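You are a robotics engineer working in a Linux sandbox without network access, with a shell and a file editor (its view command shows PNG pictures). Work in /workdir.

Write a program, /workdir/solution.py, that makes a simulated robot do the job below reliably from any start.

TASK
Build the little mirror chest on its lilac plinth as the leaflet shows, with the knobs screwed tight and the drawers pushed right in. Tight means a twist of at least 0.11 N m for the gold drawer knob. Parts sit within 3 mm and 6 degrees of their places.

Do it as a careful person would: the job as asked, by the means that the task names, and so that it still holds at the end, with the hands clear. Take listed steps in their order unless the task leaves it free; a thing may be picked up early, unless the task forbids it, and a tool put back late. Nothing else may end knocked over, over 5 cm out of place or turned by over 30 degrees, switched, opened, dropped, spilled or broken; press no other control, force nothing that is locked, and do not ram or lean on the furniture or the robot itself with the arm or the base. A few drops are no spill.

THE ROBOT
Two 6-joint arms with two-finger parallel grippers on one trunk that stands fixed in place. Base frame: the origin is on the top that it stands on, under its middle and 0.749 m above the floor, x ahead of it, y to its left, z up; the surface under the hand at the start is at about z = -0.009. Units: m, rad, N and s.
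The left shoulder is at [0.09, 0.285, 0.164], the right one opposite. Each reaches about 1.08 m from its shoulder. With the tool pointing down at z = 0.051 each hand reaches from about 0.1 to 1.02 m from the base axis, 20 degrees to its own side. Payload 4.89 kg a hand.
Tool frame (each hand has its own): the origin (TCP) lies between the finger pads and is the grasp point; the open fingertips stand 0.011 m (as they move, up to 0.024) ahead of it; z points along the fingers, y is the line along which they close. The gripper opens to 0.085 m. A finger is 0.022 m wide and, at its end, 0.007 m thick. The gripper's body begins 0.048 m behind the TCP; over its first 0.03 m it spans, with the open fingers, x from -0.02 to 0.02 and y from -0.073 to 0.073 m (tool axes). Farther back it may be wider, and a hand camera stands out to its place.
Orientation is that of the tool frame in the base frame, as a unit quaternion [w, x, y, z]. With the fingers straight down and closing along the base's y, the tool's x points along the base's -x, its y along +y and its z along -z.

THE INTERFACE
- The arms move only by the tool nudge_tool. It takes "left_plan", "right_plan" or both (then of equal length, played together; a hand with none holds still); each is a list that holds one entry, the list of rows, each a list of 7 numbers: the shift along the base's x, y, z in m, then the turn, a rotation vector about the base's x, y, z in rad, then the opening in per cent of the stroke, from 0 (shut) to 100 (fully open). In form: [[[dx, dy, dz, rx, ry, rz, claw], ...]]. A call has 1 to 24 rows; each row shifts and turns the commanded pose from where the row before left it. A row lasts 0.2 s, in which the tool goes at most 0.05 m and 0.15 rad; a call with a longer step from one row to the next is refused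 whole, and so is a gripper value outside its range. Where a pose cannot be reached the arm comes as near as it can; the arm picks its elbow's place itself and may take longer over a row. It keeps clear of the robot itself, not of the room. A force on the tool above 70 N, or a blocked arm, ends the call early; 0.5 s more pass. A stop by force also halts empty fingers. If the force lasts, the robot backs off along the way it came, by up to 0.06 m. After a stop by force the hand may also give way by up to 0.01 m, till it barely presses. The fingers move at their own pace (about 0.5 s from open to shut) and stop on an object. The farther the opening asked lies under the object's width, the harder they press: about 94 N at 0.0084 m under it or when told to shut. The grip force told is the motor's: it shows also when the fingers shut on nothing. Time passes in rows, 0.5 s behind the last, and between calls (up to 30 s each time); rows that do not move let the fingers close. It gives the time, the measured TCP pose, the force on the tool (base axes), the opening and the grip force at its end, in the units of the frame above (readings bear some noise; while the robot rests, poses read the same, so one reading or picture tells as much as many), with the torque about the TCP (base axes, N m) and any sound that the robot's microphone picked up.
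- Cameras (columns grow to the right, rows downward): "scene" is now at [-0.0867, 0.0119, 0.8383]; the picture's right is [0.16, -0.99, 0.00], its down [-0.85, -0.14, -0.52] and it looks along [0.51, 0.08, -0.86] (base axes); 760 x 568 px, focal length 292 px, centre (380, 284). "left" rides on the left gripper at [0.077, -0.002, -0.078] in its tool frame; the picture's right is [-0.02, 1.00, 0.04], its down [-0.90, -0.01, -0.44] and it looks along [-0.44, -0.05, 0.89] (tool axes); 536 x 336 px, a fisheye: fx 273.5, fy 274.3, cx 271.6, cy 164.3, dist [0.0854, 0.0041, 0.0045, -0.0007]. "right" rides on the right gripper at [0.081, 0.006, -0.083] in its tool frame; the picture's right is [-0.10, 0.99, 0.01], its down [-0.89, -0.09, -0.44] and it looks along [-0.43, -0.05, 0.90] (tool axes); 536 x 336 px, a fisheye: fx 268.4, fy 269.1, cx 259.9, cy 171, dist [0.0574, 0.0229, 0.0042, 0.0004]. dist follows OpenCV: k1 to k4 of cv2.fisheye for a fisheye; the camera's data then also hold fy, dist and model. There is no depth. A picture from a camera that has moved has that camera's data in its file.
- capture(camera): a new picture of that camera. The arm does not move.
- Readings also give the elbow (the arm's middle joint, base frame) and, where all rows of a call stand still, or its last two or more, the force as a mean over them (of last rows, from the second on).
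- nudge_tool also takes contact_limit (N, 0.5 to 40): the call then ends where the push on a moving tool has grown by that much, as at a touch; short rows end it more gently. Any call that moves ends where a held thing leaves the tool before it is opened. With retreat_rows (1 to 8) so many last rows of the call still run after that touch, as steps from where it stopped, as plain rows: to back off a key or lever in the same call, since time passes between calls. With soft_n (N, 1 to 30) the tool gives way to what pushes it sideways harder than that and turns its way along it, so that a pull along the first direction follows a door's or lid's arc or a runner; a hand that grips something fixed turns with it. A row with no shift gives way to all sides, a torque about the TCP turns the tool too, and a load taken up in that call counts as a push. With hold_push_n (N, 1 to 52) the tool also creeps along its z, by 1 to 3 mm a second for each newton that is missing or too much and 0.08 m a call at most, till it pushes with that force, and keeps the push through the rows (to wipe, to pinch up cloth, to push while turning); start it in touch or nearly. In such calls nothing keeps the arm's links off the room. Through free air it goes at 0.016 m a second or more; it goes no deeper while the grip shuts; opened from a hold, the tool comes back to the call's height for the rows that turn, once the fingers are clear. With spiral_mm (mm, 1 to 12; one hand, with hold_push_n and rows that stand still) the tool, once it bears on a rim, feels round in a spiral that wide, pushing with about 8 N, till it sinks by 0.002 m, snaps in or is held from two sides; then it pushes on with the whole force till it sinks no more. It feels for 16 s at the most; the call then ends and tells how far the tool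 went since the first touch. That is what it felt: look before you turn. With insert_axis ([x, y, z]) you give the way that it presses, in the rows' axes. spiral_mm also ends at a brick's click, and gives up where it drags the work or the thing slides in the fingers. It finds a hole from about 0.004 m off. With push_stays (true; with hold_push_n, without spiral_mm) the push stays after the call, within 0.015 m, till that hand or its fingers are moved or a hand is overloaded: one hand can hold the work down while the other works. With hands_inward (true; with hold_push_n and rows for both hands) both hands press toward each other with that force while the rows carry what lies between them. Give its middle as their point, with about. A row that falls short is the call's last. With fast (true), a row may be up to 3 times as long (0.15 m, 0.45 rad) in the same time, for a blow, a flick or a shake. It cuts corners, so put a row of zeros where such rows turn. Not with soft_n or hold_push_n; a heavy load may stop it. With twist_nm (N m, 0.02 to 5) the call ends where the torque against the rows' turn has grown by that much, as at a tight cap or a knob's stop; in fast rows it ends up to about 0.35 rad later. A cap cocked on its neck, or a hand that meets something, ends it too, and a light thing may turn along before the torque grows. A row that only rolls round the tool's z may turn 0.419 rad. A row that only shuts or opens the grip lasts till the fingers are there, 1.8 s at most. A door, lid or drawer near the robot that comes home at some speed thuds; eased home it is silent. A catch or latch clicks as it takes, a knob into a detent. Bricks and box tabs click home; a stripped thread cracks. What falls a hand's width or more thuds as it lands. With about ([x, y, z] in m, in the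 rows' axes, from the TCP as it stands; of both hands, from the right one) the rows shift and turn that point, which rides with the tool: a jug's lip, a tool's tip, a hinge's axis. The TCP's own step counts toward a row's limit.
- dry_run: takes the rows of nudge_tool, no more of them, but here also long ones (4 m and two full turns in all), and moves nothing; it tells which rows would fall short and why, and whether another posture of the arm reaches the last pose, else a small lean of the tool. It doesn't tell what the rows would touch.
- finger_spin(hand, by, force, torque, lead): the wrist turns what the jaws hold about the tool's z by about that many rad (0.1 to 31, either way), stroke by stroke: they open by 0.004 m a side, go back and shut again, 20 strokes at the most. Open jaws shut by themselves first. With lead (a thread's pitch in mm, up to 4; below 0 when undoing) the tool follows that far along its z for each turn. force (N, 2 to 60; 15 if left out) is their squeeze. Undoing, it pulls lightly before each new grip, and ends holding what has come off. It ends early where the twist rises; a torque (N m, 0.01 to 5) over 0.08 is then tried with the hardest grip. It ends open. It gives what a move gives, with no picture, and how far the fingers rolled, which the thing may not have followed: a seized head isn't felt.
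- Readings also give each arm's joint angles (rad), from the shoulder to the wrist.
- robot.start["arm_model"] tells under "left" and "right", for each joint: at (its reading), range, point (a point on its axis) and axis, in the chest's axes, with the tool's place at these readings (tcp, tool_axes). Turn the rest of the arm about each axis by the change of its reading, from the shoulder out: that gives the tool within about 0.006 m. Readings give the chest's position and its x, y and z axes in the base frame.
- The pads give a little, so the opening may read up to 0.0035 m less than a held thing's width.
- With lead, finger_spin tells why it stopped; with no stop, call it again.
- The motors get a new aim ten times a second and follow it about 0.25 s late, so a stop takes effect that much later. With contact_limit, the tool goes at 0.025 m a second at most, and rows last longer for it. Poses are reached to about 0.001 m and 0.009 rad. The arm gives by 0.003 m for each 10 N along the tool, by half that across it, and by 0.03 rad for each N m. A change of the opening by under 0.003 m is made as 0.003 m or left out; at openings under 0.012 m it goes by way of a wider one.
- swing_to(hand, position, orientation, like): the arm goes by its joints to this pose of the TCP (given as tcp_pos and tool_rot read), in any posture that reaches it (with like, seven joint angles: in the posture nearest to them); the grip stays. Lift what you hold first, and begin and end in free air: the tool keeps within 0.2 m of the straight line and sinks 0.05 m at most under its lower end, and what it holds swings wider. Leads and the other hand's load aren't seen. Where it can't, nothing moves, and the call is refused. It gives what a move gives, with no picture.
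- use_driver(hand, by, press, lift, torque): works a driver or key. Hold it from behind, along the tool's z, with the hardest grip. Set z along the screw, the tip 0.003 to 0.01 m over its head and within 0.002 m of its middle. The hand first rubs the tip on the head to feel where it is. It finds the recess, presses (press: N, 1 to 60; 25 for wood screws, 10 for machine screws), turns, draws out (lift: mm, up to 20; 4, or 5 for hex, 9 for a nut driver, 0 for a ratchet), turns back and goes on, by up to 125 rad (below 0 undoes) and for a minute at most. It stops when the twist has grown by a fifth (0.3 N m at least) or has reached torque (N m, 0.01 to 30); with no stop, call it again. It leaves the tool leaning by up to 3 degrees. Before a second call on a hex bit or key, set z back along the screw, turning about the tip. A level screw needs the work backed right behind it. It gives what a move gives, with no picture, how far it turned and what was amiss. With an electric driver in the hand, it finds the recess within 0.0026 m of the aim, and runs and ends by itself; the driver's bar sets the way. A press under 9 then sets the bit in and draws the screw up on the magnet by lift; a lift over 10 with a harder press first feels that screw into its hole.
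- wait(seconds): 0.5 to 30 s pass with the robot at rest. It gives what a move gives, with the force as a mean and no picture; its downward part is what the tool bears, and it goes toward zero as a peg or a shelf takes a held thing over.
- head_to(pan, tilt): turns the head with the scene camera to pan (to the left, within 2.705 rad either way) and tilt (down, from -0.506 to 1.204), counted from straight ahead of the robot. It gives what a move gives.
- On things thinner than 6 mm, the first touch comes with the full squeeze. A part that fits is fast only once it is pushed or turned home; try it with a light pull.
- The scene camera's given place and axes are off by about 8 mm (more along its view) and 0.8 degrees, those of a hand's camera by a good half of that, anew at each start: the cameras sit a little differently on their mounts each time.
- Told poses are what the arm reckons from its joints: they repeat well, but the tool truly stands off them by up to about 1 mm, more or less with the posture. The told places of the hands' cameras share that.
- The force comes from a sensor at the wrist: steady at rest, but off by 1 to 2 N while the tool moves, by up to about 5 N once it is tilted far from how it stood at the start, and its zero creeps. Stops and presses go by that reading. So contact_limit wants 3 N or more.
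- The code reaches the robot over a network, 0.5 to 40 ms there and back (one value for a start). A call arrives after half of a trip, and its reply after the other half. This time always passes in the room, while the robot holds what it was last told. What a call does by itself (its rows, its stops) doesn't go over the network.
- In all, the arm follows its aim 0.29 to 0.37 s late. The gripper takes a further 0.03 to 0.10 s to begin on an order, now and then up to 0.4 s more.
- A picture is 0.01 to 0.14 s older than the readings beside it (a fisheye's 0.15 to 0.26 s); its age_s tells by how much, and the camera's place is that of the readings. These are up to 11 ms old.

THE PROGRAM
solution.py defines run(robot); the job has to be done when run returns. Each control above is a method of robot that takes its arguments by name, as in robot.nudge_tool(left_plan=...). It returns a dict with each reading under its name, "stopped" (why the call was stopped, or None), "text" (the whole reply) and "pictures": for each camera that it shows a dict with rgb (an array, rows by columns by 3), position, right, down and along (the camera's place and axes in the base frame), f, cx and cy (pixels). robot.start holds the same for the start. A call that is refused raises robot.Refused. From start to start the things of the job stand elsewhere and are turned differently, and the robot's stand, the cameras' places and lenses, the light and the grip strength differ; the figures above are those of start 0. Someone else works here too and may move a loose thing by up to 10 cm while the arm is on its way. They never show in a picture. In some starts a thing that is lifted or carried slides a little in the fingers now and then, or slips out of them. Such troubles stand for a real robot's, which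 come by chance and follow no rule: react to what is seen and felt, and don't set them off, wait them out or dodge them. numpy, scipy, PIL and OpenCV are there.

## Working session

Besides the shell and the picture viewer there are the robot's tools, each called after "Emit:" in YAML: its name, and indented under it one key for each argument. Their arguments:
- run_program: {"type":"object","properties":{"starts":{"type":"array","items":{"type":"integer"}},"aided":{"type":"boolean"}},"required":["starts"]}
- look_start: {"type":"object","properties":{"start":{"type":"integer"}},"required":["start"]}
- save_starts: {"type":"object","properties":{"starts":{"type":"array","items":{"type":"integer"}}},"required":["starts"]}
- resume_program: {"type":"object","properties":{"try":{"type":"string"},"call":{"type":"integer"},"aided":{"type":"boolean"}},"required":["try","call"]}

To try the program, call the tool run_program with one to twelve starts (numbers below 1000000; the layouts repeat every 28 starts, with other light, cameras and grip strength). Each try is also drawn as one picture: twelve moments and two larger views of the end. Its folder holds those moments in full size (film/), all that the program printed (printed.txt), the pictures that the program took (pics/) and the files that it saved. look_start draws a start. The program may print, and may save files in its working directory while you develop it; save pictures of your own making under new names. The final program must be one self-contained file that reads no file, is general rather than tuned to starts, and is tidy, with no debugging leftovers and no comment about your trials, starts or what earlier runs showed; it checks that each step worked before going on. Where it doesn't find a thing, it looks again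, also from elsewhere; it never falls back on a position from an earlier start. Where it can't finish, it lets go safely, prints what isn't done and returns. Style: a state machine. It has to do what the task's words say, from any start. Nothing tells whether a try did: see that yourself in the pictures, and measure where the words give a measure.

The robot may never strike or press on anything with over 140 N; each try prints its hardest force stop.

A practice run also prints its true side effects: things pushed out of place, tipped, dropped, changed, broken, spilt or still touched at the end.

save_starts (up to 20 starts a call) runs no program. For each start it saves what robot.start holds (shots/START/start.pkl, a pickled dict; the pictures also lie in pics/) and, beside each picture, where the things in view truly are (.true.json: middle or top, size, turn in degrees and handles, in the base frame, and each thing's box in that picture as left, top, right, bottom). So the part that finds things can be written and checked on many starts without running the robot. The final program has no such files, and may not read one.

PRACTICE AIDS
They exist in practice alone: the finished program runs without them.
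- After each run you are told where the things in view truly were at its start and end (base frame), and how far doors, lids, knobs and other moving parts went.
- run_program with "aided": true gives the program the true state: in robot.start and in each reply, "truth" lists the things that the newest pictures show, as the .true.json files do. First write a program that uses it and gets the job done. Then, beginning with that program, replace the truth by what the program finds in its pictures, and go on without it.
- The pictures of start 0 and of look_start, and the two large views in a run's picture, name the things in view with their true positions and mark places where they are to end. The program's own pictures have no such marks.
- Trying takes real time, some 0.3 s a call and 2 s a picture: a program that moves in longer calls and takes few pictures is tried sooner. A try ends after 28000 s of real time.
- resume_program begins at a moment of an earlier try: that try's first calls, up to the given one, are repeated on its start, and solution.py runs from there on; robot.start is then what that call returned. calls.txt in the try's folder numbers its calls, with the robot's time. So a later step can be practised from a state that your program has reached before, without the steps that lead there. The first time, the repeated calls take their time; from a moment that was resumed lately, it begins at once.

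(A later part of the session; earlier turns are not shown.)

Emit:
run_program:
  starts: [0,1,2,3,5,6,7,8,12,22,39,41]

```text
start 0: the program ran to its end; ended at 2009 s after 1166 calls; force stops 0; side effects: none; picture: runs/025_start0/film.png
truly, at the start (base frame, m): lilac chest plinth middle [0.258, 0.113, -0.002], turned 67.0 degrees; short chest wall middle [0.248, 0.5, 0.022], turned 66.0 degrees; short chest wall middle [0.226, 0.452, 0.022], turned -113.0 degrees; short chest wall middle [0.205, 0.405, 0.022], turned 66.0 degrees; short chest wall middle [0.184, 0.358, 0.022], turned 66.0 degrees; long chest wall middle [0.285, 0.398, 0.022], turned 66.0 degrees; lilac chest top middle [0.541, 0.437, 0.003], turned 49.0 degrees; floral chest drawer middle [0.357, 0.052, 0.028], turned 7.0 degrees; floral chest drawer middle [0.313, -0.065, 0.028], turned -107.0 degrees; floral chest drawer middle [0.331, -0.268, 0.028], turned -63.0 degrees; grooved mirror post middle [0.424, -0.052, 0.037], turned 98.0 degrees; grooved mirror post middle [0.427, -0.236, 0.037], turned -169.0 degrees; acrylic mirror pane middle [0.425, -0.144, 0.028], turned -90.0 degrees; lilac heart rail middle [0.449, 0.058, 0.01], turned -104.0 degrees; gold drawer knob middle [0.228, -0.066, -0.001], turned -146.0 degrees; gold drawer knob middle [0.326, -0.137, -0.001], turned -77.0 degrees
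truly, at the end (base frame, m): lilac chest plinth middle [0.228, 0.137, -0.002], turned 74.0 degrees; short chest wall middle [0.209, 0.052, 0.026], turned 74.0 degrees; long chest wall middle [0.195, 0.147, 0.026], turned 74.0 degrees; lilac chest top middle [0.228, 0.138, 0.06], turned 74.0 degrees; grooved mirror post middle [0.224, 0.193, 0.103], turned -107.0 degrees; grooved mirror post middle [0.196, 0.093, 0.103], turned 74.0 degrees; acrylic mirror pane middle [0.21, 0.143, 0.105], turned -106.0 degrees; lilac heart rail middle [0.21, 0.143, 0.158], turned -106.0 degrees; gold drawer knob middle [0.287, 0.182, 0.026], turned -105.0 degrees; gold drawer knob middle [0.27, 0.126, 0.026], turned 74.0 degrees; gold drawer knob middle [0.255, 0.07, 0.026], turned -104.0 degrees
SEARCH: not found: short wall
SEARCH: not found: short wall
Not done: a short wall does not sit in its place; a drawer does not sit in its place.

start 1: the program ran to its end; ended at 1931 s after 1167 calls; force stops 0; side effects: none; picture: runs/025_start1/film.png
truly, at the start (base frame, m): lilac chest plinth middle [0.252, 0.088, 0.008], turned 90.0 degrees; short chest wall middle [0.242, 0.424, 0.034], turned 91.0 degrees; short chest wall middle [0.243, 0.366, 0.034], turned 91.0 degrees; short chest wall middle [0.245, 0.307, 0.034], turned -90.0 degrees; short chest wall middle [0.246, 0.248, 0.034], turned 91.0 degrees; long chest wall middle [0.33, 0.338, 0.034], turned 91.0 degrees; lilac chest top middle [0.474, 0.38, 0.013], turned 87.0 degrees; floral chest drawer middle [0.318, -0.109, 0.041], turned -85.0 degrees; floral chest drawer middle [0.316, -0.214, 0.041], turned -128.0 degrees; floral chest drawer middle [0.24, -0.295, 0.041], turned 88.0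 degrees; grooved mirror post middle [0.426, -0.128, 0.052], turned 93.0 degrees; grooved mirror post middle [0.437, -0.337, 0.052], turned -84.0 degrees; acrylic mirror pane middle [0.431, -0.232, 0.042], turned 93.0 degrees; lilac heart rail middle [0.39, 0.064, 0.021], turned 12.0 degrees; gold drawer knob middle [0.199, -0.099, 0.009], turned -75.0 degrees; gold drawer knob middle [0.239, -0.234, 0.009], turned -81.0 degrees
truly, at the end (base frame, m): lilac chest plinth middle [0.254, 0.086, 0.008], turned 90.0 degrees; short chest wall middle [0.259, 0.185, 0.039], turned 90.0 degrees; short chest wall middle [0.259, 0.119, 0.039], turned 90.0 degrees; short chest wall middle [0.259, 0.053, 0.039], turned -90.0 degrees; short chest wall middle [0.259, -0.013, 0.039], turned 90.0 degrees; long chest wall middle [0.214, 0.086, 0.039], turned 90.0 degrees; lilac chest top middle [0.254, 0.086, 0.078], turned 90.0 degrees; floral chest drawer middle [0.262, 0.02, 0.039], turned 92.0 degrees; floral chest drawer middle [0.26, 0.151, 0.039], turned 90.0 degrees; floral chest drawer middle [0.261, 0.085, 0.039], turned 90.0 degrees; grooved mirror post middle [0.233, 0.027, 0.127], turned 90.0 degrees; grooved mirror post middle [0.233, 0.145, 0.127], turned -90.0 degrees; acrylic mirror pane middle [0.233, 0.087, 0.129], turned -90.0 degrees; lilac heart rail middle [0.233, 0.086, 0.189], turned 90.0 degrees; gold drawer knob middle [0.303, 0.151, 0.039], turned 90.0 degrees; gold drawer knob middle [0.305, 0.021, 0.039], turned -88.0 degrees
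Not done: a short wall does not sit in its place.

start 2: the program ran to its end; ended at 641 s after 469 calls; force stops 0; side effects: none; picture: runs/025_start2/film.png
truly, at the start (base frame, m): lilac chest plinth middle [0.326, 0.119, 0.002], turned -90.0 degrees; short chest wall middle [0.299, 0.434, 0.026], turned 95.0 degrees; short chest wall middle [0.304, 0.383, 0.026], turned 95.0 degrees; short chest wall middle [0.309, 0.331, 0.026], turned 95.0 degrees; short chest wall middle [0.314, 0.279, 0.026], turned 95.0 degrees; long chest wall middle [0.382, 0.364, 0.026], turned 95.0 degrees; lilac chest top middle [0.515, 0.45, 0.007], turned 175.0 degrees; floral chest drawer middle [0.322, -0.08, 0.032], turned 87.0 degrees; floral chest drawer middle [0.316, -0.153, 0.032], turned -71.0 degrees; floral chest drawer middle [0.216, -0.277, 0.032], turned -4.0 degrees; grooved mirror post middle [0.45, -0.023, 0.042], turned -113.0 degrees; grooved mirror post middle [0.397, -0.201, 0.042], turned -12.0 degrees; acrylic mirror pane middle [0.423, -0.112, 0.033], turned 74.0 degrees; lilac heart rail middle [0.451, 0.295, 0.014], turned 92.0 degrees; gold drawer knob middle [0.173, 0.051, 0.003], turned 168.0 degrees; gold drawer knob middle [0.253, -0.135, 0.003], turned -154.0 degrees
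truly, at the end (base frame, m): lilac chest plinth middle [0.26, 0.14, 0.002], turned 2.0 degrees; short chest wall middle [0.299, 0.435, 0.026], turned 95.0 degrees; short chest wall middle [0.315, 0.279, 0.034], turned 136.0 degrees; short chest wall middle [0.231, 0.134, 0.03], turned -178.0 degrees; short chest wall middle [0.173, 0.132, 0.03], turned -178.0 degrees; long chest wall middle [0.259, 0.175, 0.03], turned 2.0 degrees; lilac chest top middle [0.515, 0.45, 0.007], turned 175.0 degrees; floral chest drawer middle [0.322, -0.08, 0.032], turned 87.0 degrees; floral chest drawer middle [0.316, -0.153, 0.032], turned -71.0 degrees; floral chest drawer middle [0.216, -0.277, 0.032], turned -4.0 degrees; grooved mirror post middle [0.45, -0.023, 0.042], turned -113.0 degrees; grooved mirror post middle [0.397, -0.201, 0.042], turned -12.0 degrees; acrylic mirror pane middle [0.423, -0.112, 0.033], turned 74.0 degrees; lilac heart rail middle [0.451, 0.295, 0.014], turned 92.0 degrees; gold drawer knob middle [0.173, 0.051, 0.003], turned 168.0 degrees; gold drawer knob middle [0.253, -0.135, 0.003], turned -154.0 degrees
DELIVER: the short wall slipped out of the fingers
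SEARCH: not found: short wall
SEARCH: not found: short wall
SEARCH: not found: short wall
SEARCH: not found: short wall
SEARCH: not found: short wall
SEARCH: not found: short wall
SEARCH: not found: short wall
FETCH: the short wall is not between the fingers
Not done: a short wall is not fitted; a short wall is not fitted; a top is not fitted; a drawer is not fitted; a drawer is not fitted; a drawer is not fitted; a knob is not fitted; a knob is not fitted; a knob is not fitted; a post is not fitted; a post is not fitted; a pane is not fitted; a rail is not fitted.

start 3: the program ran to its end; ended at 2078 s after 1189 calls; force stops 0; side effects: none; picture: runs/025_start3/film.png
truly, at the start (base frame, m): lilac chest plinth middle [0.251, 0.021, 0.003], turned -167.0 degrees; short chest wall middle [0.243, 0.382, 0.029], turned 80.0 degrees; short chest wall middle [0.234, 0.325, 0.029], turned 80.0 degrees; short chest wall middle [0.224, 0.269, 0.029], turned 80.0 degrees; short chest wall middle [0.215, 0.213, 0.029], turned 80.0 degrees; long chest wall middle [0.311, 0.283, 0.029], turned 80.0 degrees; lilac chest top middle [0.474, 0.303, 0.009], turned 15.0 degrees; floral chest drawer middle [0.277, -0.154, 0.036], turned -102.0 degrees; floral chest drawer middle [0.11, -0.106, 0.036], turned 100.0 degrees; floral chest drawer middle [0.259, -0.35, 0.036], turned 79.0 degrees; grooved mirror post middle [0.366, -0.184, 0.047], turned 73.0 degrees; grooved mirror post middle [0.324, -0.384, 0.047], turned -9.0 degrees; acrylic mirror pane middle [0.345, -0.284, 0.037], turned 78.0 degrees; lilac heart rail middle [0.066, 0.176, 0.017], turned 61.0 degrees; gold drawer knob middle [0.042, -0.074, 0.005], turned -84.0 degrees; gold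 drawer knob middle [0.179, -0.154, 0.005], turned 160.0 degrees
truly, at the end (base frame, m): lilac chest plinth middle [0.232, -0.04, 0.003], turned 130.0 degrees; short chest wall middle [0.174, 0.037, 0.034], turned 130.0 degrees; short chest wall middle [0.215, -0.012, 0.034], turned 130.0 degrees; short chest wall middle [0.257, -0.061, 0.034], turned -50.0 degrees; short chest wall middle [0.299, -0.11, 0.034], turned 130.0 degrees; long chest wall middle [0.203, -0.065, 0.034], turned -50.0 degrees; lilac chest top middle [0.232, -0.04, 0.072], turned 130.0 degrees; floral chest drawer middle [0.279, -0.085, 0.034], turned 130.0 degrees; floral chest drawer middle [0.237, -0.036, 0.034], turned 130.0 degrees; floral chest drawer middle [0.196, 0.013, 0.034], turned 131.0 degrees; grooved mirror post middle [0.254, -0.097, 0.119], turned 130.0 degrees; grooved mirror post middle [0.18, -0.009, 0.119], turned -50.0 degrees; acrylic mirror pane middle [0.218, -0.053, 0.121], turned -50.0 degrees; lilac heart rail middle [0.217, -0.053, 0.18], turned 130.0 degrees; gold drawer knob middle [0.228, 0.041, 0.034], turned -49.0 degrees; gold drawer knob middle [0.269, -0.009, 0.034], turned -50.0 degrees
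The chest is built.

start 5: the program ran to its end; ended at 1009 s after 700 calls; force stops 0; side effects: none; picture: runs/025_start5/film.png
truly, at the start (base frame, m): lilac chest plinth middle [0.33, 0.055, -0.003], turned 161.0 degrees; short chest wall middle [0.21, 0.36, 0.021], turned 115.0 degrees; short chest wall middle [0.231, 0.313, 0.021], turned 115.0 degrees; short chest wall middle [0.253, 0.266, 0.021], turned 115.0 degrees; short chest wall middle [0.275, 0.219, 0.021], turned 115.0 degrees; long chest wall middle [0.311, 0.321, 0.021], turned 115.0 degrees; lilac chest top middle [0.486, 0.366, 0.002], turned -152.0 degrees; floral chest drawer middle [0.343, -0.13, 0.027], turned -68.0 degrees; floral chest drawer middle [0.333, -0.206, 0.027], turned -98.0 degrees; floral chest drawer middle [0.354, -0.309, 0.027], turned -119.0 degrees; grooved mirror post middle [0.436, -0.142, 0.036], turned -79.0 degrees; grooved mirror post middle [0.438, -0.327, 0.036], turned 94.0 degrees; acrylic mirror pane middle [0.437, -0.234, 0.027], turned 91.0 degrees; lilac heart rail middle [0.136, 0.167, 0.009], turned -92.0 degrees; gold drawer knob middle [0.264, -0.115, -0.002], turned 163.0 degrees; gold drawer knob middle [0.167, -0.103, -0.002], turned 136.0 degrees
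truly, at the end (base frame, m): lilac chest plinth middle [0.29, 0.02, -0.003], turned 140.0 degrees; short chest wall middle [0.226, 0.079, 0.025], turned -40.0 degrees; long chest wall middle [0.268, -0.006, 0.025], turned 140.0 degrees; lilac chest top middle [0.29, 0.02, 0.059], turned 140.0 degrees; floral chest drawer middle [0.385, -0.093, 0.009], turned -24.0 degrees; floral chest drawer middle [0.354, -0.309, 0.027], turned -119.0 degrees; grooved mirror post middle [0.436, -0.142, 0.036], turned -79.0 degrees; grooved mirror post middle [0.438, -0.327, 0.036], turned 94.0 degrees; acrylic mirror pane middle [0.437, -0.234, 0.027], turned 91.0 degrees; lilac heart rail middle [0.136, 0.167, 0.009], turned -92.0 degrees; gold drawer knob middle [0.264, -0.115, -0.002], turned 163.0 degrees; gold drawer knob middle [0.167, -0.103, -0.002], turned 136.0 degrees; gold drawer knob middle [0.128, -0.234, -0.002], turned 44.0 degrees
SEARCH: not found: drawer
SEARCH: not found: drawer
DELIVER: the drawer slipped out of the fingers
SEARCH: not found: drawer
SEARCH: not found: drawer
SEARCH: not found: drawer
SEARCH: not found: drawer
SEARCH: not found: drawer
SEARCH: not found: drawer
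SEARCH: not found: drawer
SEARCH: not found: drawer
Not done: a drawer is not fitted; a drawer is not fitted; a knob is not fitted; a knob is not fitted; a knob is not fitted; a post is not fitted; a post is not fitted; a pane is not fitted; a rail is not fitted.

start 6: the program ran to its end; ended at 1295 s after 801 calls; force stops 0; side effects: box knob2 is still touched; picture: runs/025_start6/film.png
truly, at the start (base frame, m): lilac chest plinth middle [0.335, 0.075, 0.0], turned -59.0 degrees; short chest wall middle [0.204, 0.427, 0.025], turned 96.0 degrees; short chest wall middle [0.21, 0.373, 0.025], turned -85.0 degrees; short chest wall middle [0.216, 0.319, 0.025], turned 96.0 degrees; short chest wall middle [0.221, 0.266, 0.025], turned 96.0 degrees; long chest wall middle [0.291, 0.355, 0.025], turned 96.0 degrees; lilac chest top middle [0.44, 0.384, 0.005], turned 90.0 degrees; floral chest drawer middle [0.314, -0.083, 0.031], turned -66.0 degrees; floral chest drawer middle [0.17, -0.152, 0.031], turned -96.0 degrees; floral chest drawer middle [0.351, -0.302, 0.031], turned -152.0 degrees; grooved mirror post middle [0.392, -0.113, 0.041], turned -159.0 degrees; grooved mirror post middle [0.452, -0.297, 0.041], turned 27.0 degrees; acrylic mirror pane middle [0.422, -0.205, 0.032], turned 107.0 degrees; lilac heart rail middle [0.072, 0.155, 0.013], turned 79.0 degrees; gold drawer knob middle [0.211, 0.046, 0.001], turned -160.0 degrees; gold drawer knob middle [0.147, -0.227, 0.001], turned -69.0 degrees
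truly, at the end (base frame, m): lilac chest plinth middle [0.341, 0.075, 0.0], turned -60.0 degrees; short chest wall middle [0.382, -0.006, 0.029], turned 120.0 degrees; short chest wall middle [0.352, 0.047, 0.029], turned 120.0 degrees; short chest wall middle [0.322, 0.099, 0.029], turned -60.0 degrees; short chest wall middle [0.291, 0.152, 0.029], turned -60.0 degrees; lilac chest top middle [0.341, 0.075, 0.065], turned -60.0 degrees; floral chest drawer middle [0.366, 0.02, 0.029], turned -60.0 degrees; floral chest drawer middle [0.305, 0.125, 0.029], turned -60.0 degrees; floral chest drawer middle [0.336, 0.073, 0.029], turned -60.0 degrees; grooved mirror post middle [0.392, -0.113, 0.041], turned -159.0 degrees; grooved mirror post middle [0.452, -0.297, 0.041], turned 27.0 degrees; acrylic mirror pane middle [0.422, -0.205, 0.032], turned 107.0 degrees; lilac heart rail middle [0.072, 0.155, 0.013], turned 79.0 degrees; gold drawer knob middle [0.211, 0.046, 0.001], turned -160.0 degrees; gold drawer knob middle [0.271, 0.105, 0.029], turned 120.0 degrees; gold drawer knob middle [0.262, 0.032, 0.028], turned -58.0 degrees
SEARCH: not found: knob
FETCH: the knob is not where it was
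FETCH: the knob is not where it was
DELIVER: the chest could not be held down
RECOVER: the left arm was stopped on its way: stopped in row 2 (left hand): the arm was blocked (arm near the other arm); the commanded pose is now the measured one
RECOVER: the left arm was stopped on its way: stopped in row 1 (left hand): the arm was blocked (arm near the other arm); the commanded pose is now the measured one
RECOVER: the left arm was stopped on its way: stopped in row 1 (left hand): the arm was blocked (arm near the other arm); the commanded pose is now the measured one
RECOVER: the left arm was stopped on its way: stopped in row 1 (left hand): the arm was blocked (forearm on the other arm); the commanded pose is now the measured one
RECOVER: the left arm was stopped on its way: stopped in row 1 (left hand): the arm was blocked (forearm on the other arm); the commanded pose is now the measured one
RECOVER: the left arm was stopped on its way: stopped in row 1 (left hand): the arm was blocked (forearm on the other arm); the commanded pose is now the measured one
Not done: a knob is not fitted; a knob is not fitted; a post is not fitted; a post is not fitted; a pane is not fitted; a rail is not fitted.

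start 7: the program ran to its end; ended at 1527 s after 937 calls; force stops 0; side effects: none; picture: runs/025_start7/film.png
truly, at the start (base frame, m): lilac chest plinth middle [0.307, -0.003, 0.003], turned -23.0 degrees; short chest wall middle [0.149, 0.264, 0.028], turned 110.0 degrees; short chest wall middle [0.167, 0.214, 0.028], turned 110.0 degrees; short chest wall middle [0.185, 0.164, 0.028], turned 110.0 degrees; short chest wall middle [0.203, 0.114, 0.028], turned 111.0 degrees; long chest wall middle [0.249, 0.215, 0.028], turned 110.0 degrees; lilac chest top middle [0.521, 0.36, 0.008], turned 176.0 degrees; floral chest drawer middle [0.304, -0.12, 0.034], turned -83.0 degrees; floral chest drawer middle [0.246, -0.166, 0.034], turned 88.0 degrees; floral chest drawer middle [0.276, -0.239, 0.034], turned 84.0 degrees; grooved mirror post middle [0.455, -0.136, 0.043], turned 170.0 degrees; grooved mirror post middle [0.427, -0.324, 0.043], turned -6.0 degrees; acrylic mirror pane middle [0.441, -0.23, 0.034], turned 82.0 degrees; lilac heart rail middle [0.382, 0.176, 0.016], turned -16.0 degrees; gold drawer knob middle [0.253, -0.093, 0.004], turned -157.0 degrees; gold drawer knob middle [0.216, -0.223, 0.004], turned -77.0 degrees
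truly, at the end (base frame, m): lilac chest plinth middle [0.26, -0.008, 0.003], turned 25.0 degrees; short chest wall middle [0.235, -0.025, 0.031], turned 25.0 degrees; short chest wall middle [0.181, -0.05, 0.031], turned 25.0 degrees; long chest wall middle [0.245, 0.024, 0.031], turned 25.0 degrees; lilac chest top middle [0.26, -0.008, 0.067], turned 25.0 degrees; floral chest drawer middle [0.263, -0.013, 0.032], turned 25.0 degrees; floral chest drawer middle [0.209, -0.039, 0.032], turned 25.0 degrees; floral chest drawer middle [0.317, 0.012, 0.032], turned 25.0 degrees; grooved mirror post middle [0.455, -0.136, 0.043], turned 171.0 degrees; grooved mirror post middle [0.427, -0.324, 0.043], turned -6.0 degrees; acrylic mirror pane middle [0.441, -0.23, 0.034], turned 82.0 degrees; lilac heart rail middle [0.382, 0.176, 0.016], turned -16.0 degrees; gold drawer knob middle [0.358, -0.365, 0.004], turned 178.0 degrees; gold drawer knob middle [0.226, -0.074, 0.032], turned -155.0 degrees; gold drawer knob middle [0.255, -0.33, 0.004], turned -133.0 degrees
SEARCH: not found: knob
FETCH: the knob is not where it was
FETCH: the knob is not where it was
FETCH: the fingers met something on their way to the knob
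FETCH: the fingers met something on their way to the knob
FETCH: the knob is not where it was
FETCH: the knob is not where it was
FETCH: the knob is not between the fingers
FETCH: the knob is not where it was
FETCH: the knob is not where it was
Not done: a knob is not fitted; a knob is not fitted; a post is not fitted; a post is not fitted; a pane is not fitted; a rail is not fitted.

start 8: the program ran to its end; ended at 701 s after 401 calls; force stops 0; side effects: none; picture: runs/025_start8/film.png
truly, at the start (base frame, m): lilac chest plinth middle [0.293, 0.033, 0.004], turned -89.0 degrees; short chest wall middle [0.197, 0.425, 0.028], turned 75.0 degrees; short chest wall middle [0.183, 0.374, 0.028], turned -106.0 degrees; short chest wall middle [0.17, 0.322, 0.028], turned 75.0 degrees; short chest wall middle [0.157, 0.271, 0.028], turned -104.0 degrees; long chest wall middle [0.252, 0.329, 0.028], turned 75.0 degrees; lilac chest top middle [0.442, 0.288, 0.009], turned -175.0 degrees; floral chest drawer middle [0.344, -0.132, 0.034], turned -100.0 degrees; floral chest drawer middle [0.325, -0.229, 0.034], turned 31.0 degrees; floral chest drawer middle [0.276, -0.309, 0.034], turned 103.0 degrees; grooved mirror post middle [0.396, -0.203, 0.044], turned 6.0 degrees; grooved mirror post middle [0.4, -0.392, 0.044], turned -93.0 degrees; acrylic mirror pane middle [0.398, -0.297, 0.035], turned 91.0 degrees; lilac heart rail middle [0.443, -0.048, 0.016], turned 65.0 degrees; gold drawer knob middle [0.125, 0.002, 0.005], turned -104.0 degrees; gold drawer knob middle [0.171, -0.139, 0.005], turned -66.0 degrees
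truly, at the end (base frame, m): lilac chest plinth middle [0.293, 0.033, 0.004], turned -89.0 degrees; short chest wall middle [0.197, 0.425, 0.028], turned 75.0 degrees; short chest wall middle [0.183, 0.374, 0.028], turned -106.0 degrees; short chest wall middle [0.17, 0.322, 0.028], turned 75.0 degrees; short chest wall middle [0.157, 0.271, 0.028], turned -104.0 degrees; long chest wall middle [0.328, 0.034, 0.032], turned -89.0 degrees; lilac chest top middle [0.442, 0.288, 0.009], turned -175.0 degrees; floral chest drawer middle [0.344, -0.132, 0.034], turned -100.0 degrees; floral chest drawer middle [0.325, -0.229, 0.034], turned 31.0 degrees; floral chest drawer middle [0.276, -0.309, 0.034], turned 103.0 degrees; grooved mirror post middle [0.396, -0.203, 0.044], turned 6.0 degrees; grooved mirror post middle [0.4, -0.392, 0.044], turned -93.0 degrees; acrylic mirror pane middle [0.398, -0.297, 0.035], turned 91.0 degrees; lilac heart rail middle [0.443, -0.048, 0.016], turned 65.0 degrees; gold drawer knob middle [0.125, 0.002, 0.005], turned -104.0 degrees; gold drawer knob middle [0.171, -0.139, 0.005], turned -66.0 degrees
SEARCH: not found: short wall
SEARCH: not found: short wall
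SEARCH: the left arm fell short of its aim
SEARCH: not found: short wall
SEARCH: not found: short wall
SEARCH: not found: short wall
SEARCH: not found: short wall
SEARCH: not found: short wall
SEARCH: not found: short wall
SEARCH: not found: short wall
SEARCH: not found: short wall
Not done: a short wall is not fitted; a short wall is not fitted; a short wall is not fitted; a short wall is not fitted; a top is not fitted; a drawer is not fitted; a drawer is not fitted; a drawer is not fitted; a knob is not fitted; a knob is not fitted; a knob is not fitted; a post is not fitted; a post is not fitted; a pane is not fitted; a rail is not fitted.

start 12: the program ran to its end; ended at 1353 s after 859 calls; force stops 0; side effects: none; picture: runs/025_start12/film.png
truly, at the start (base frame, m): lilac chest plinth middle [0.339, 0.078, 0.002], turned 143.0 degrees; short chest wall middle [0.234, 0.44, 0.028], turned 90.0 degrees; short chest wall middle [0.234, 0.383, 0.028], turned 90.0 degrees; short chest wall middle [0.234, 0.327, 0.028], turned 90.0 degrees; short chest wall middle [0.235, 0.27, 0.028], turned 90.0 degrees; long chest wall middle [0.317, 0.355, 0.028], turned 90.0 degrees; lilac chest top middle [0.496, 0.355, 0.007], turned 131.0 degrees; floral chest drawer middle [0.251, -0.082, 0.034], turned -35.0 degrees; floral chest drawer middle [0.147, -0.213, 0.034], turned 144.0 degrees; floral chest drawer middle [0.189, -0.351, 0.034], turned -157.0 degrees; grooved mirror post middle [0.403, -0.143, 0.045], turned 99.0 degrees; grooved mirror post middle [0.437, -0.342, 0.045], turned 12.0 degrees; acrylic mirror pane middle [0.42, -0.242, 0.035], turned 100.0 degrees; lilac heart rail middle [0.13, -0.034, 0.015], turned -74.0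 degrees; gold drawer knob middle [0.34, -0.157, 0.003], turned -70.0 degrees; gold drawer knob middle [0.238, -0.148, 0.003], turned -86.0 degrees
truly, at the end (base frame, m): lilac chest plinth middle [0.29, 0.082, 0.002], turned 25.0 degrees; short chest wall middle [0.379, 0.118, 0.032], turned 25.0 degrees; short chest wall middle [0.321, 0.091, 0.032], turned -155.0 degrees; short chest wall middle [0.263, 0.064, 0.032], turned 25.0 degrees; short chest wall middle [0.206, 0.038, 0.032], turned 25.0 degrees; long chest wall middle [0.274, 0.117, 0.032], turned 25.0 degrees; lilac chest top middle [0.29, 0.082, 0.07], turned 25.0 degrees; floral chest drawer middle [0.237, 0.044, 0.032], turned 25.0 degrees; floral chest drawer middle [0.293, 0.076, 0.032], turned 25.0 degrees; floral chest drawer middle [0.35, 0.103, 0.032], turned 25.0 degrees; grooved mirror post middle [0.403, -0.143, 0.045], turned 99.0 degrees; grooved mirror post middle [0.437, -0.342, 0.045], turned 12.0 degrees; acrylic mirror pane middle [0.42, -0.242, 0.035], turned 100.0 degrees; lilac heart rail middle [0.13, -0.034, 0.015], turned -74.0 degrees; gold drawer knob middle [0.34, -0.157, 0.003], turned -70.0 degrees; gold drawer knob middle [0.255, 0.007, 0.032], turned 25.0 degrees
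SEARCH: not found: drawer, knob
SEARCH: not found: drawer
SEARCH: not found: drawer
SEARCH: not found: drawer
SEARCH: not found: drawer
SEARCH: not found: drawer
CHECK: the right arm fell short of its aim
FETCH: the right arm fell short of its aim
FETCH: the right arm fell short of its aim
FETCH: the right arm fell short of its aim
FETCH: the right arm fell short of its aim
FETCH: the right arm fell short of its aim
FETCH: the right arm fell short of its aim
FETCH: the right arm fell short of its aim
FETCH: the right arm fell short of its aim
Not done: a knob is not fitted; a knob is not fitted; a post is not fitted; a post is not fitted; a pane is not fitted; a rail is not fitted.

start 22: the program ran to its end; ended at 694 s after 368 calls; force stops 0; side effects: none; picture: runs/025_start22/film.png
truly, at the start (base frame, m): lilac chest plinth middle [0.144, -0.074, 0.002], turned -90.0 degrees; short chest wall middle [0.035, 0.286, 0.029], turned 107.0 degrees; short chest wall middle [0.051, 0.231, 0.029], turned 107.0 degrees; short chest wall middle [0.068, 0.175, 0.029], turned 107.0 degrees; short chest wall middle [0.084, 0.12, 0.029], turned 107.0 degrees; long chest wall middle [0.14, 0.227, 0.029], turned 107.0 degrees; lilac chest top middle [0.351, 0.218, 0.007], turned -97.0 degrees; floral chest drawer middle [0.268, -0.125, 0.035], turned -93.0 degrees; floral chest drawer middle [0.255, -0.267, 0.035], turned -74.0 degrees; floral chest drawer middle [0.28, -0.371, 0.035], turned 54.0 degrees; grooved mirror post middle [0.391, -0.184, 0.046], turned -80.0 degrees; grooved mirror post middle [0.406, -0.389, 0.046], turned -80.0 degrees; acrylic mirror pane middle [0.399, -0.286, 0.036], turned 94.0 degrees; lilac heart rail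 middle [0.29, -0.006, 0.016], turned -150.0 degrees; gold drawer knob middle [0.095, -0.212, 0.003], turned -48.0 degrees; gold drawer knob middle [0.166, -0.3, 0.003], turned -46.0 degrees
truly, at the end (base frame, m): lilac chest plinth middle [0.144, -0.074, 0.002], turned -90.0 degrees; short chest wall middle [0.035, 0.286, 0.029], turned 107.0 degrees; short chest wall middle [0.051, 0.231, 0.029], turned 107.0 degrees; short chest wall middle [0.068, 0.175, 0.029], turned 107.0 degrees; short chest wall middle [0.084, 0.12, 0.029], turned 107.0 degrees; long chest wall middle [0.14, 0.227, 0.029], turned 107.0 degrees; lilac chest top middle [0.351, 0.218, 0.007], turned -97.0 degrees; floral chest drawer middle [0.268, -0.125, 0.035], turned -93.0 degrees; floral chest drawer middle [0.255, -0.267, 0.035], turned -74.0 degrees; floral chest drawer middle [0.28, -0.371, 0.035], turned 54.0 degrees; grooved mirror post middle [0.391, -0.184, 0.046], turned -80.0 degrees; grooved mirror post middle [0.406, -0.389, 0.046], turned -80.0 degrees; acrylic mirror pane middle [0.399, -0.286, 0.036], turned 94.0 degrees; lilac heart rail middle [0.29, -0.006, 0.016], turned -150.0 degrees; gold drawer knob middle [0.095, -0.212, 0.003], turned -48.0 degrees; gold drawer knob middle [0.166, -0.3, 0.003], turned -46.0 degrees
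SEARCH: the left arm was stopped on its way: stopped in row 21 (left hand): the arm was blocked (upper arm on something outside); the commanded pose is now the measured one
SEARCH: the left arm was stopped on its way: stopped in row 9 (left hand): the arm was blocked (upper arm on something outside); the commanded pose is now the measured one
SEARCH: the left arm was stopped on its way: stopped in row 18 (left hand): the arm was blocked (upper arm on something outside); the commanded pose is now the measured one
SEARCH: not found: long wall
SEARCH: not found: long wall
SEARCH: not found: long wall
SEARCH: not found: long wall
SEARCH: not found: long wall
SEARCH: not found: long wall
Not done: a long wall is not fitted; a short wall is not fitted; a short wall is not fitted; a short wall is not fitted; a short wall is not fitted; a top is not fitted; a drawer is not fitted; a drawer is not fitted; a drawer is not fitted; a knob is not fitted; a knob is not fitted; a knob is not fitted; a post is not fitted; a post is not fitted; a pane is not fitted; a rail is not fitted.

start 39: the program ran to its end; ended at 2576 s after 1479 calls; force stops 0; side effects: none; picture: runs/025_start39/film.png
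truly, at the start (base frame, m): lilac chest plinth middle [0.312, 0.085, 0.0], turned 119.0 degrees; short chest wall middle [0.243, 0.39, 0.023], turned 110.0 degrees; short chest wall middle [0.261, 0.341, 0.023], turned 110.0 degrees; short chest wall middle [0.278, 0.292, 0.023], turned 110.0 degrees; short chest wall middle [0.296, 0.243, 0.023], turned 110.0 degrees; long chest wall middle [0.341, 0.342, 0.023], turned 110.0 degrees; lilac chest top middle [0.657, 0.279, 0.004], turned -111.0 degrees; floral chest drawer middle [0.31, -0.085, 0.029], turned -148.0 degrees; floral chest drawer middle [0.174, -0.234, 0.029], turned -71.0 degrees; floral chest drawer middle [0.264, -0.387, 0.029], turned 42.0 degrees; grooved mirror post middle [0.379, -0.129, 0.039], turned -81.0 degrees; grooved mirror post middle [0.422, -0.309, 0.039], turned -81.0 degrees; acrylic mirror pane middle [0.401, -0.219, 0.03], turned 103.0 degrees; lilac heart rail middle [0.431, 0.107, 0.012], turned -94.0 degrees; gold drawer knob middle [0.236, -0.081, 0.001], turned -113.0 degrees; gold drawer knob middle [0.267, -0.148, 0.001], turned -65.0 degrees
truly, at the end (base frame, m): lilac chest plinth middle [0.31, 0.086, 0.0], turned 119.0 degrees; short chest wall middle [0.271, 0.165, 0.027], turned 119.0 degrees; short chest wall middle [0.3, 0.114, 0.027], turned 119.0 degrees; short chest wall middle [0.328, 0.063, 0.027], turned 119.0 degrees; short chest wall middle [0.357, 0.012, 0.027], turned 119.0 degrees; long chest wall middle [0.279, 0.069, 0.027], turned 119.0 degrees; lilac chest top middle [0.31, 0.086, 0.062], turned 119.0 degrees; floral chest drawer middle [0.315, 0.089, 0.028], turned 119.0 degrees; floral chest drawer middle [0.287, 0.14, 0.028], turned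 118.0 degrees; floral chest drawer middle [0.343, 0.038, 0.028], turned 120.0 degrees; grooved mirror post middle [0.319, 0.031, 0.105], turned 119.0 degrees; grooved mirror post middle [0.269, 0.122, 0.105], turned -60.0 degrees; acrylic mirror pane middle [0.294, 0.077, 0.107], turned -61.0 degrees; lilac heart rail middle [0.294, 0.078, 0.16], turned 119.0 degrees; gold drawer knob middle [0.376, 0.057, 0.028], turned -60.0 degrees; gold drawer knob middle [0.349, 0.108, 0.028], turned 119.0 degrees
The chest is built.

start 41: the program ran to its end; ended at 2290 s after 1280 calls; force stops 0; side effects: none; picture: runs/025_start41/film.png
truly, at the start (base frame, m): lilac chest plinth middle [0.392, 0.03, 0.006], turned -68.0 degrees; short chest wall middle [0.332, 0.431, 0.03], turned 85.0 degrees; short chest wall middle [0.328, 0.378, 0.03], turned 85.0 degrees; short chest wall middle [0.324, 0.326, 0.03], turned -95.0 degrees; short chest wall middle [0.319, 0.273, 0.03], turned 85.0 degrees; long chest wall middle [0.403, 0.346, 0.03], turned 85.0 degrees; lilac chest top middle [0.575, 0.384, 0.011], turned -31.0 degrees; floral chest drawer middle [0.34, -0.146, 0.037], turned -105.0 degrees; floral chest drawer middle [0.32, -0.242, 0.037], turned -151.0 degrees; floral chest drawer middle [0.267, -0.383, 0.037], turned 80.0 degrees; grooved mirror post middle [0.403, -0.171, 0.046], turned -4.0 degrees; grooved mirror post middle [0.416, -0.359, 0.046], turned 5.0 degrees; acrylic mirror pane middle [0.409, -0.265, 0.037], turned 94.0 degrees; lilac heart rail middle [0.144, 0.21, 0.019], turned 42.0 degrees; gold drawer knob middle [0.224, -0.048, 0.007], turned -29.0 degrees; gold drawer knob middle [0.181, -0.24, 0.007], turned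 -117.0 degrees
truly, at the end (base frame, m): lilac chest plinth middle [0.391, 0.03, 0.006], turned -88.0 degrees; short chest wall middle [0.389, -0.059, 0.034], turned 92.0 degrees; short chest wall middle [0.388, 0.0, 0.034], turned 92.0 degrees; short chest wall middle [0.386, 0.06, 0.034], turned 92.0 degrees; short chest wall middle [0.384, 0.119, 0.034], turned -88.0 degrees; lilac chest top middle [0.392, 0.03, 0.07], turned -88.0 degrees; floral chest drawer middle [0.385, 0.03, 0.035], turned -88.0 degrees; floral chest drawer middle [0.383, 0.089, 0.035], turned -88.0 degrees; floral chest drawer middle [0.388, -0.029, 0.035], turned -88.0 degrees; grooved mirror post middle [0.408, 0.084, 0.114], turned -89.0 degrees; grooved mirror post middle [0.412, -0.022, 0.114], turned 92.0 degrees; acrylic mirror pane middle [0.41, 0.031, 0.115], turned 92.0 degrees; lilac heart rail middle [0.41, 0.031, 0.169], turned -88.0 degrees; gold drawer knob middle [0.346, 0.029, 0.035], turned 92.0 degrees; gold drawer knob middle [0.344, 0.088, 0.035], turned -88.0 degrees; gold drawer knob middle [0.349, -0.03, 0.035], turned -88.0 degrees
SEARCH: not found: knob
FETCH: the knob is not where it was
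Not done: a short wall does not sit in its place.
```

```bash
cd /workdir && wc -l src/*.py dev/*.py
```

```text
   113 src/a_poses.py
   211 src/b_shapes.py
   164 src/c_parts.py
   207 src/d_arm.py
   169 src/e_desk.py
   280 src/f_views.py
   156 src/g_search.py
   247 src/h_plans.py
   290 src/i_lookout.py
   391 src/j_skills.py
   198 src/k_builder.py
    70 dev/ba.py
    45 dev/base0.py
    18 dev/build.py
    10 dev/cam0.py
    33 dev/collect.py
   198 dev/core0.py
    42 dev/dims.py
   100 dev/e1.py
    58 dev/e2.py
     3 dev/ed.py
    35 dev/exp0.py
    57 dev/fake.py
     6 dev/fakeres.py
    56 dev/hooks.py
    10 dev/kin_test.py
    20 dev/knobs.py
    48 dev/lib.py
    24 dev/load.py
    15 dev/meas1.py
    24 dev/meas2.py
    31 dev/meas3.py
    21 dev/meas4.py
    15 dev/mont.py
    10 dev/ortho.py
    16 dev/plot.py
    12 dev/q.py
    13 dev/show.py
    18 dev/sum.py
    11 dev/t_cal.py
    12 dev/t_cal2.py
    24 dev/t_col.py
    22 dev/t_load.py
    11 dev/t_room.py
    14 dev/top.py
    16 dev/w.py
    13 dev/whynot.py
     6 dev/x.py
  3563 total
```

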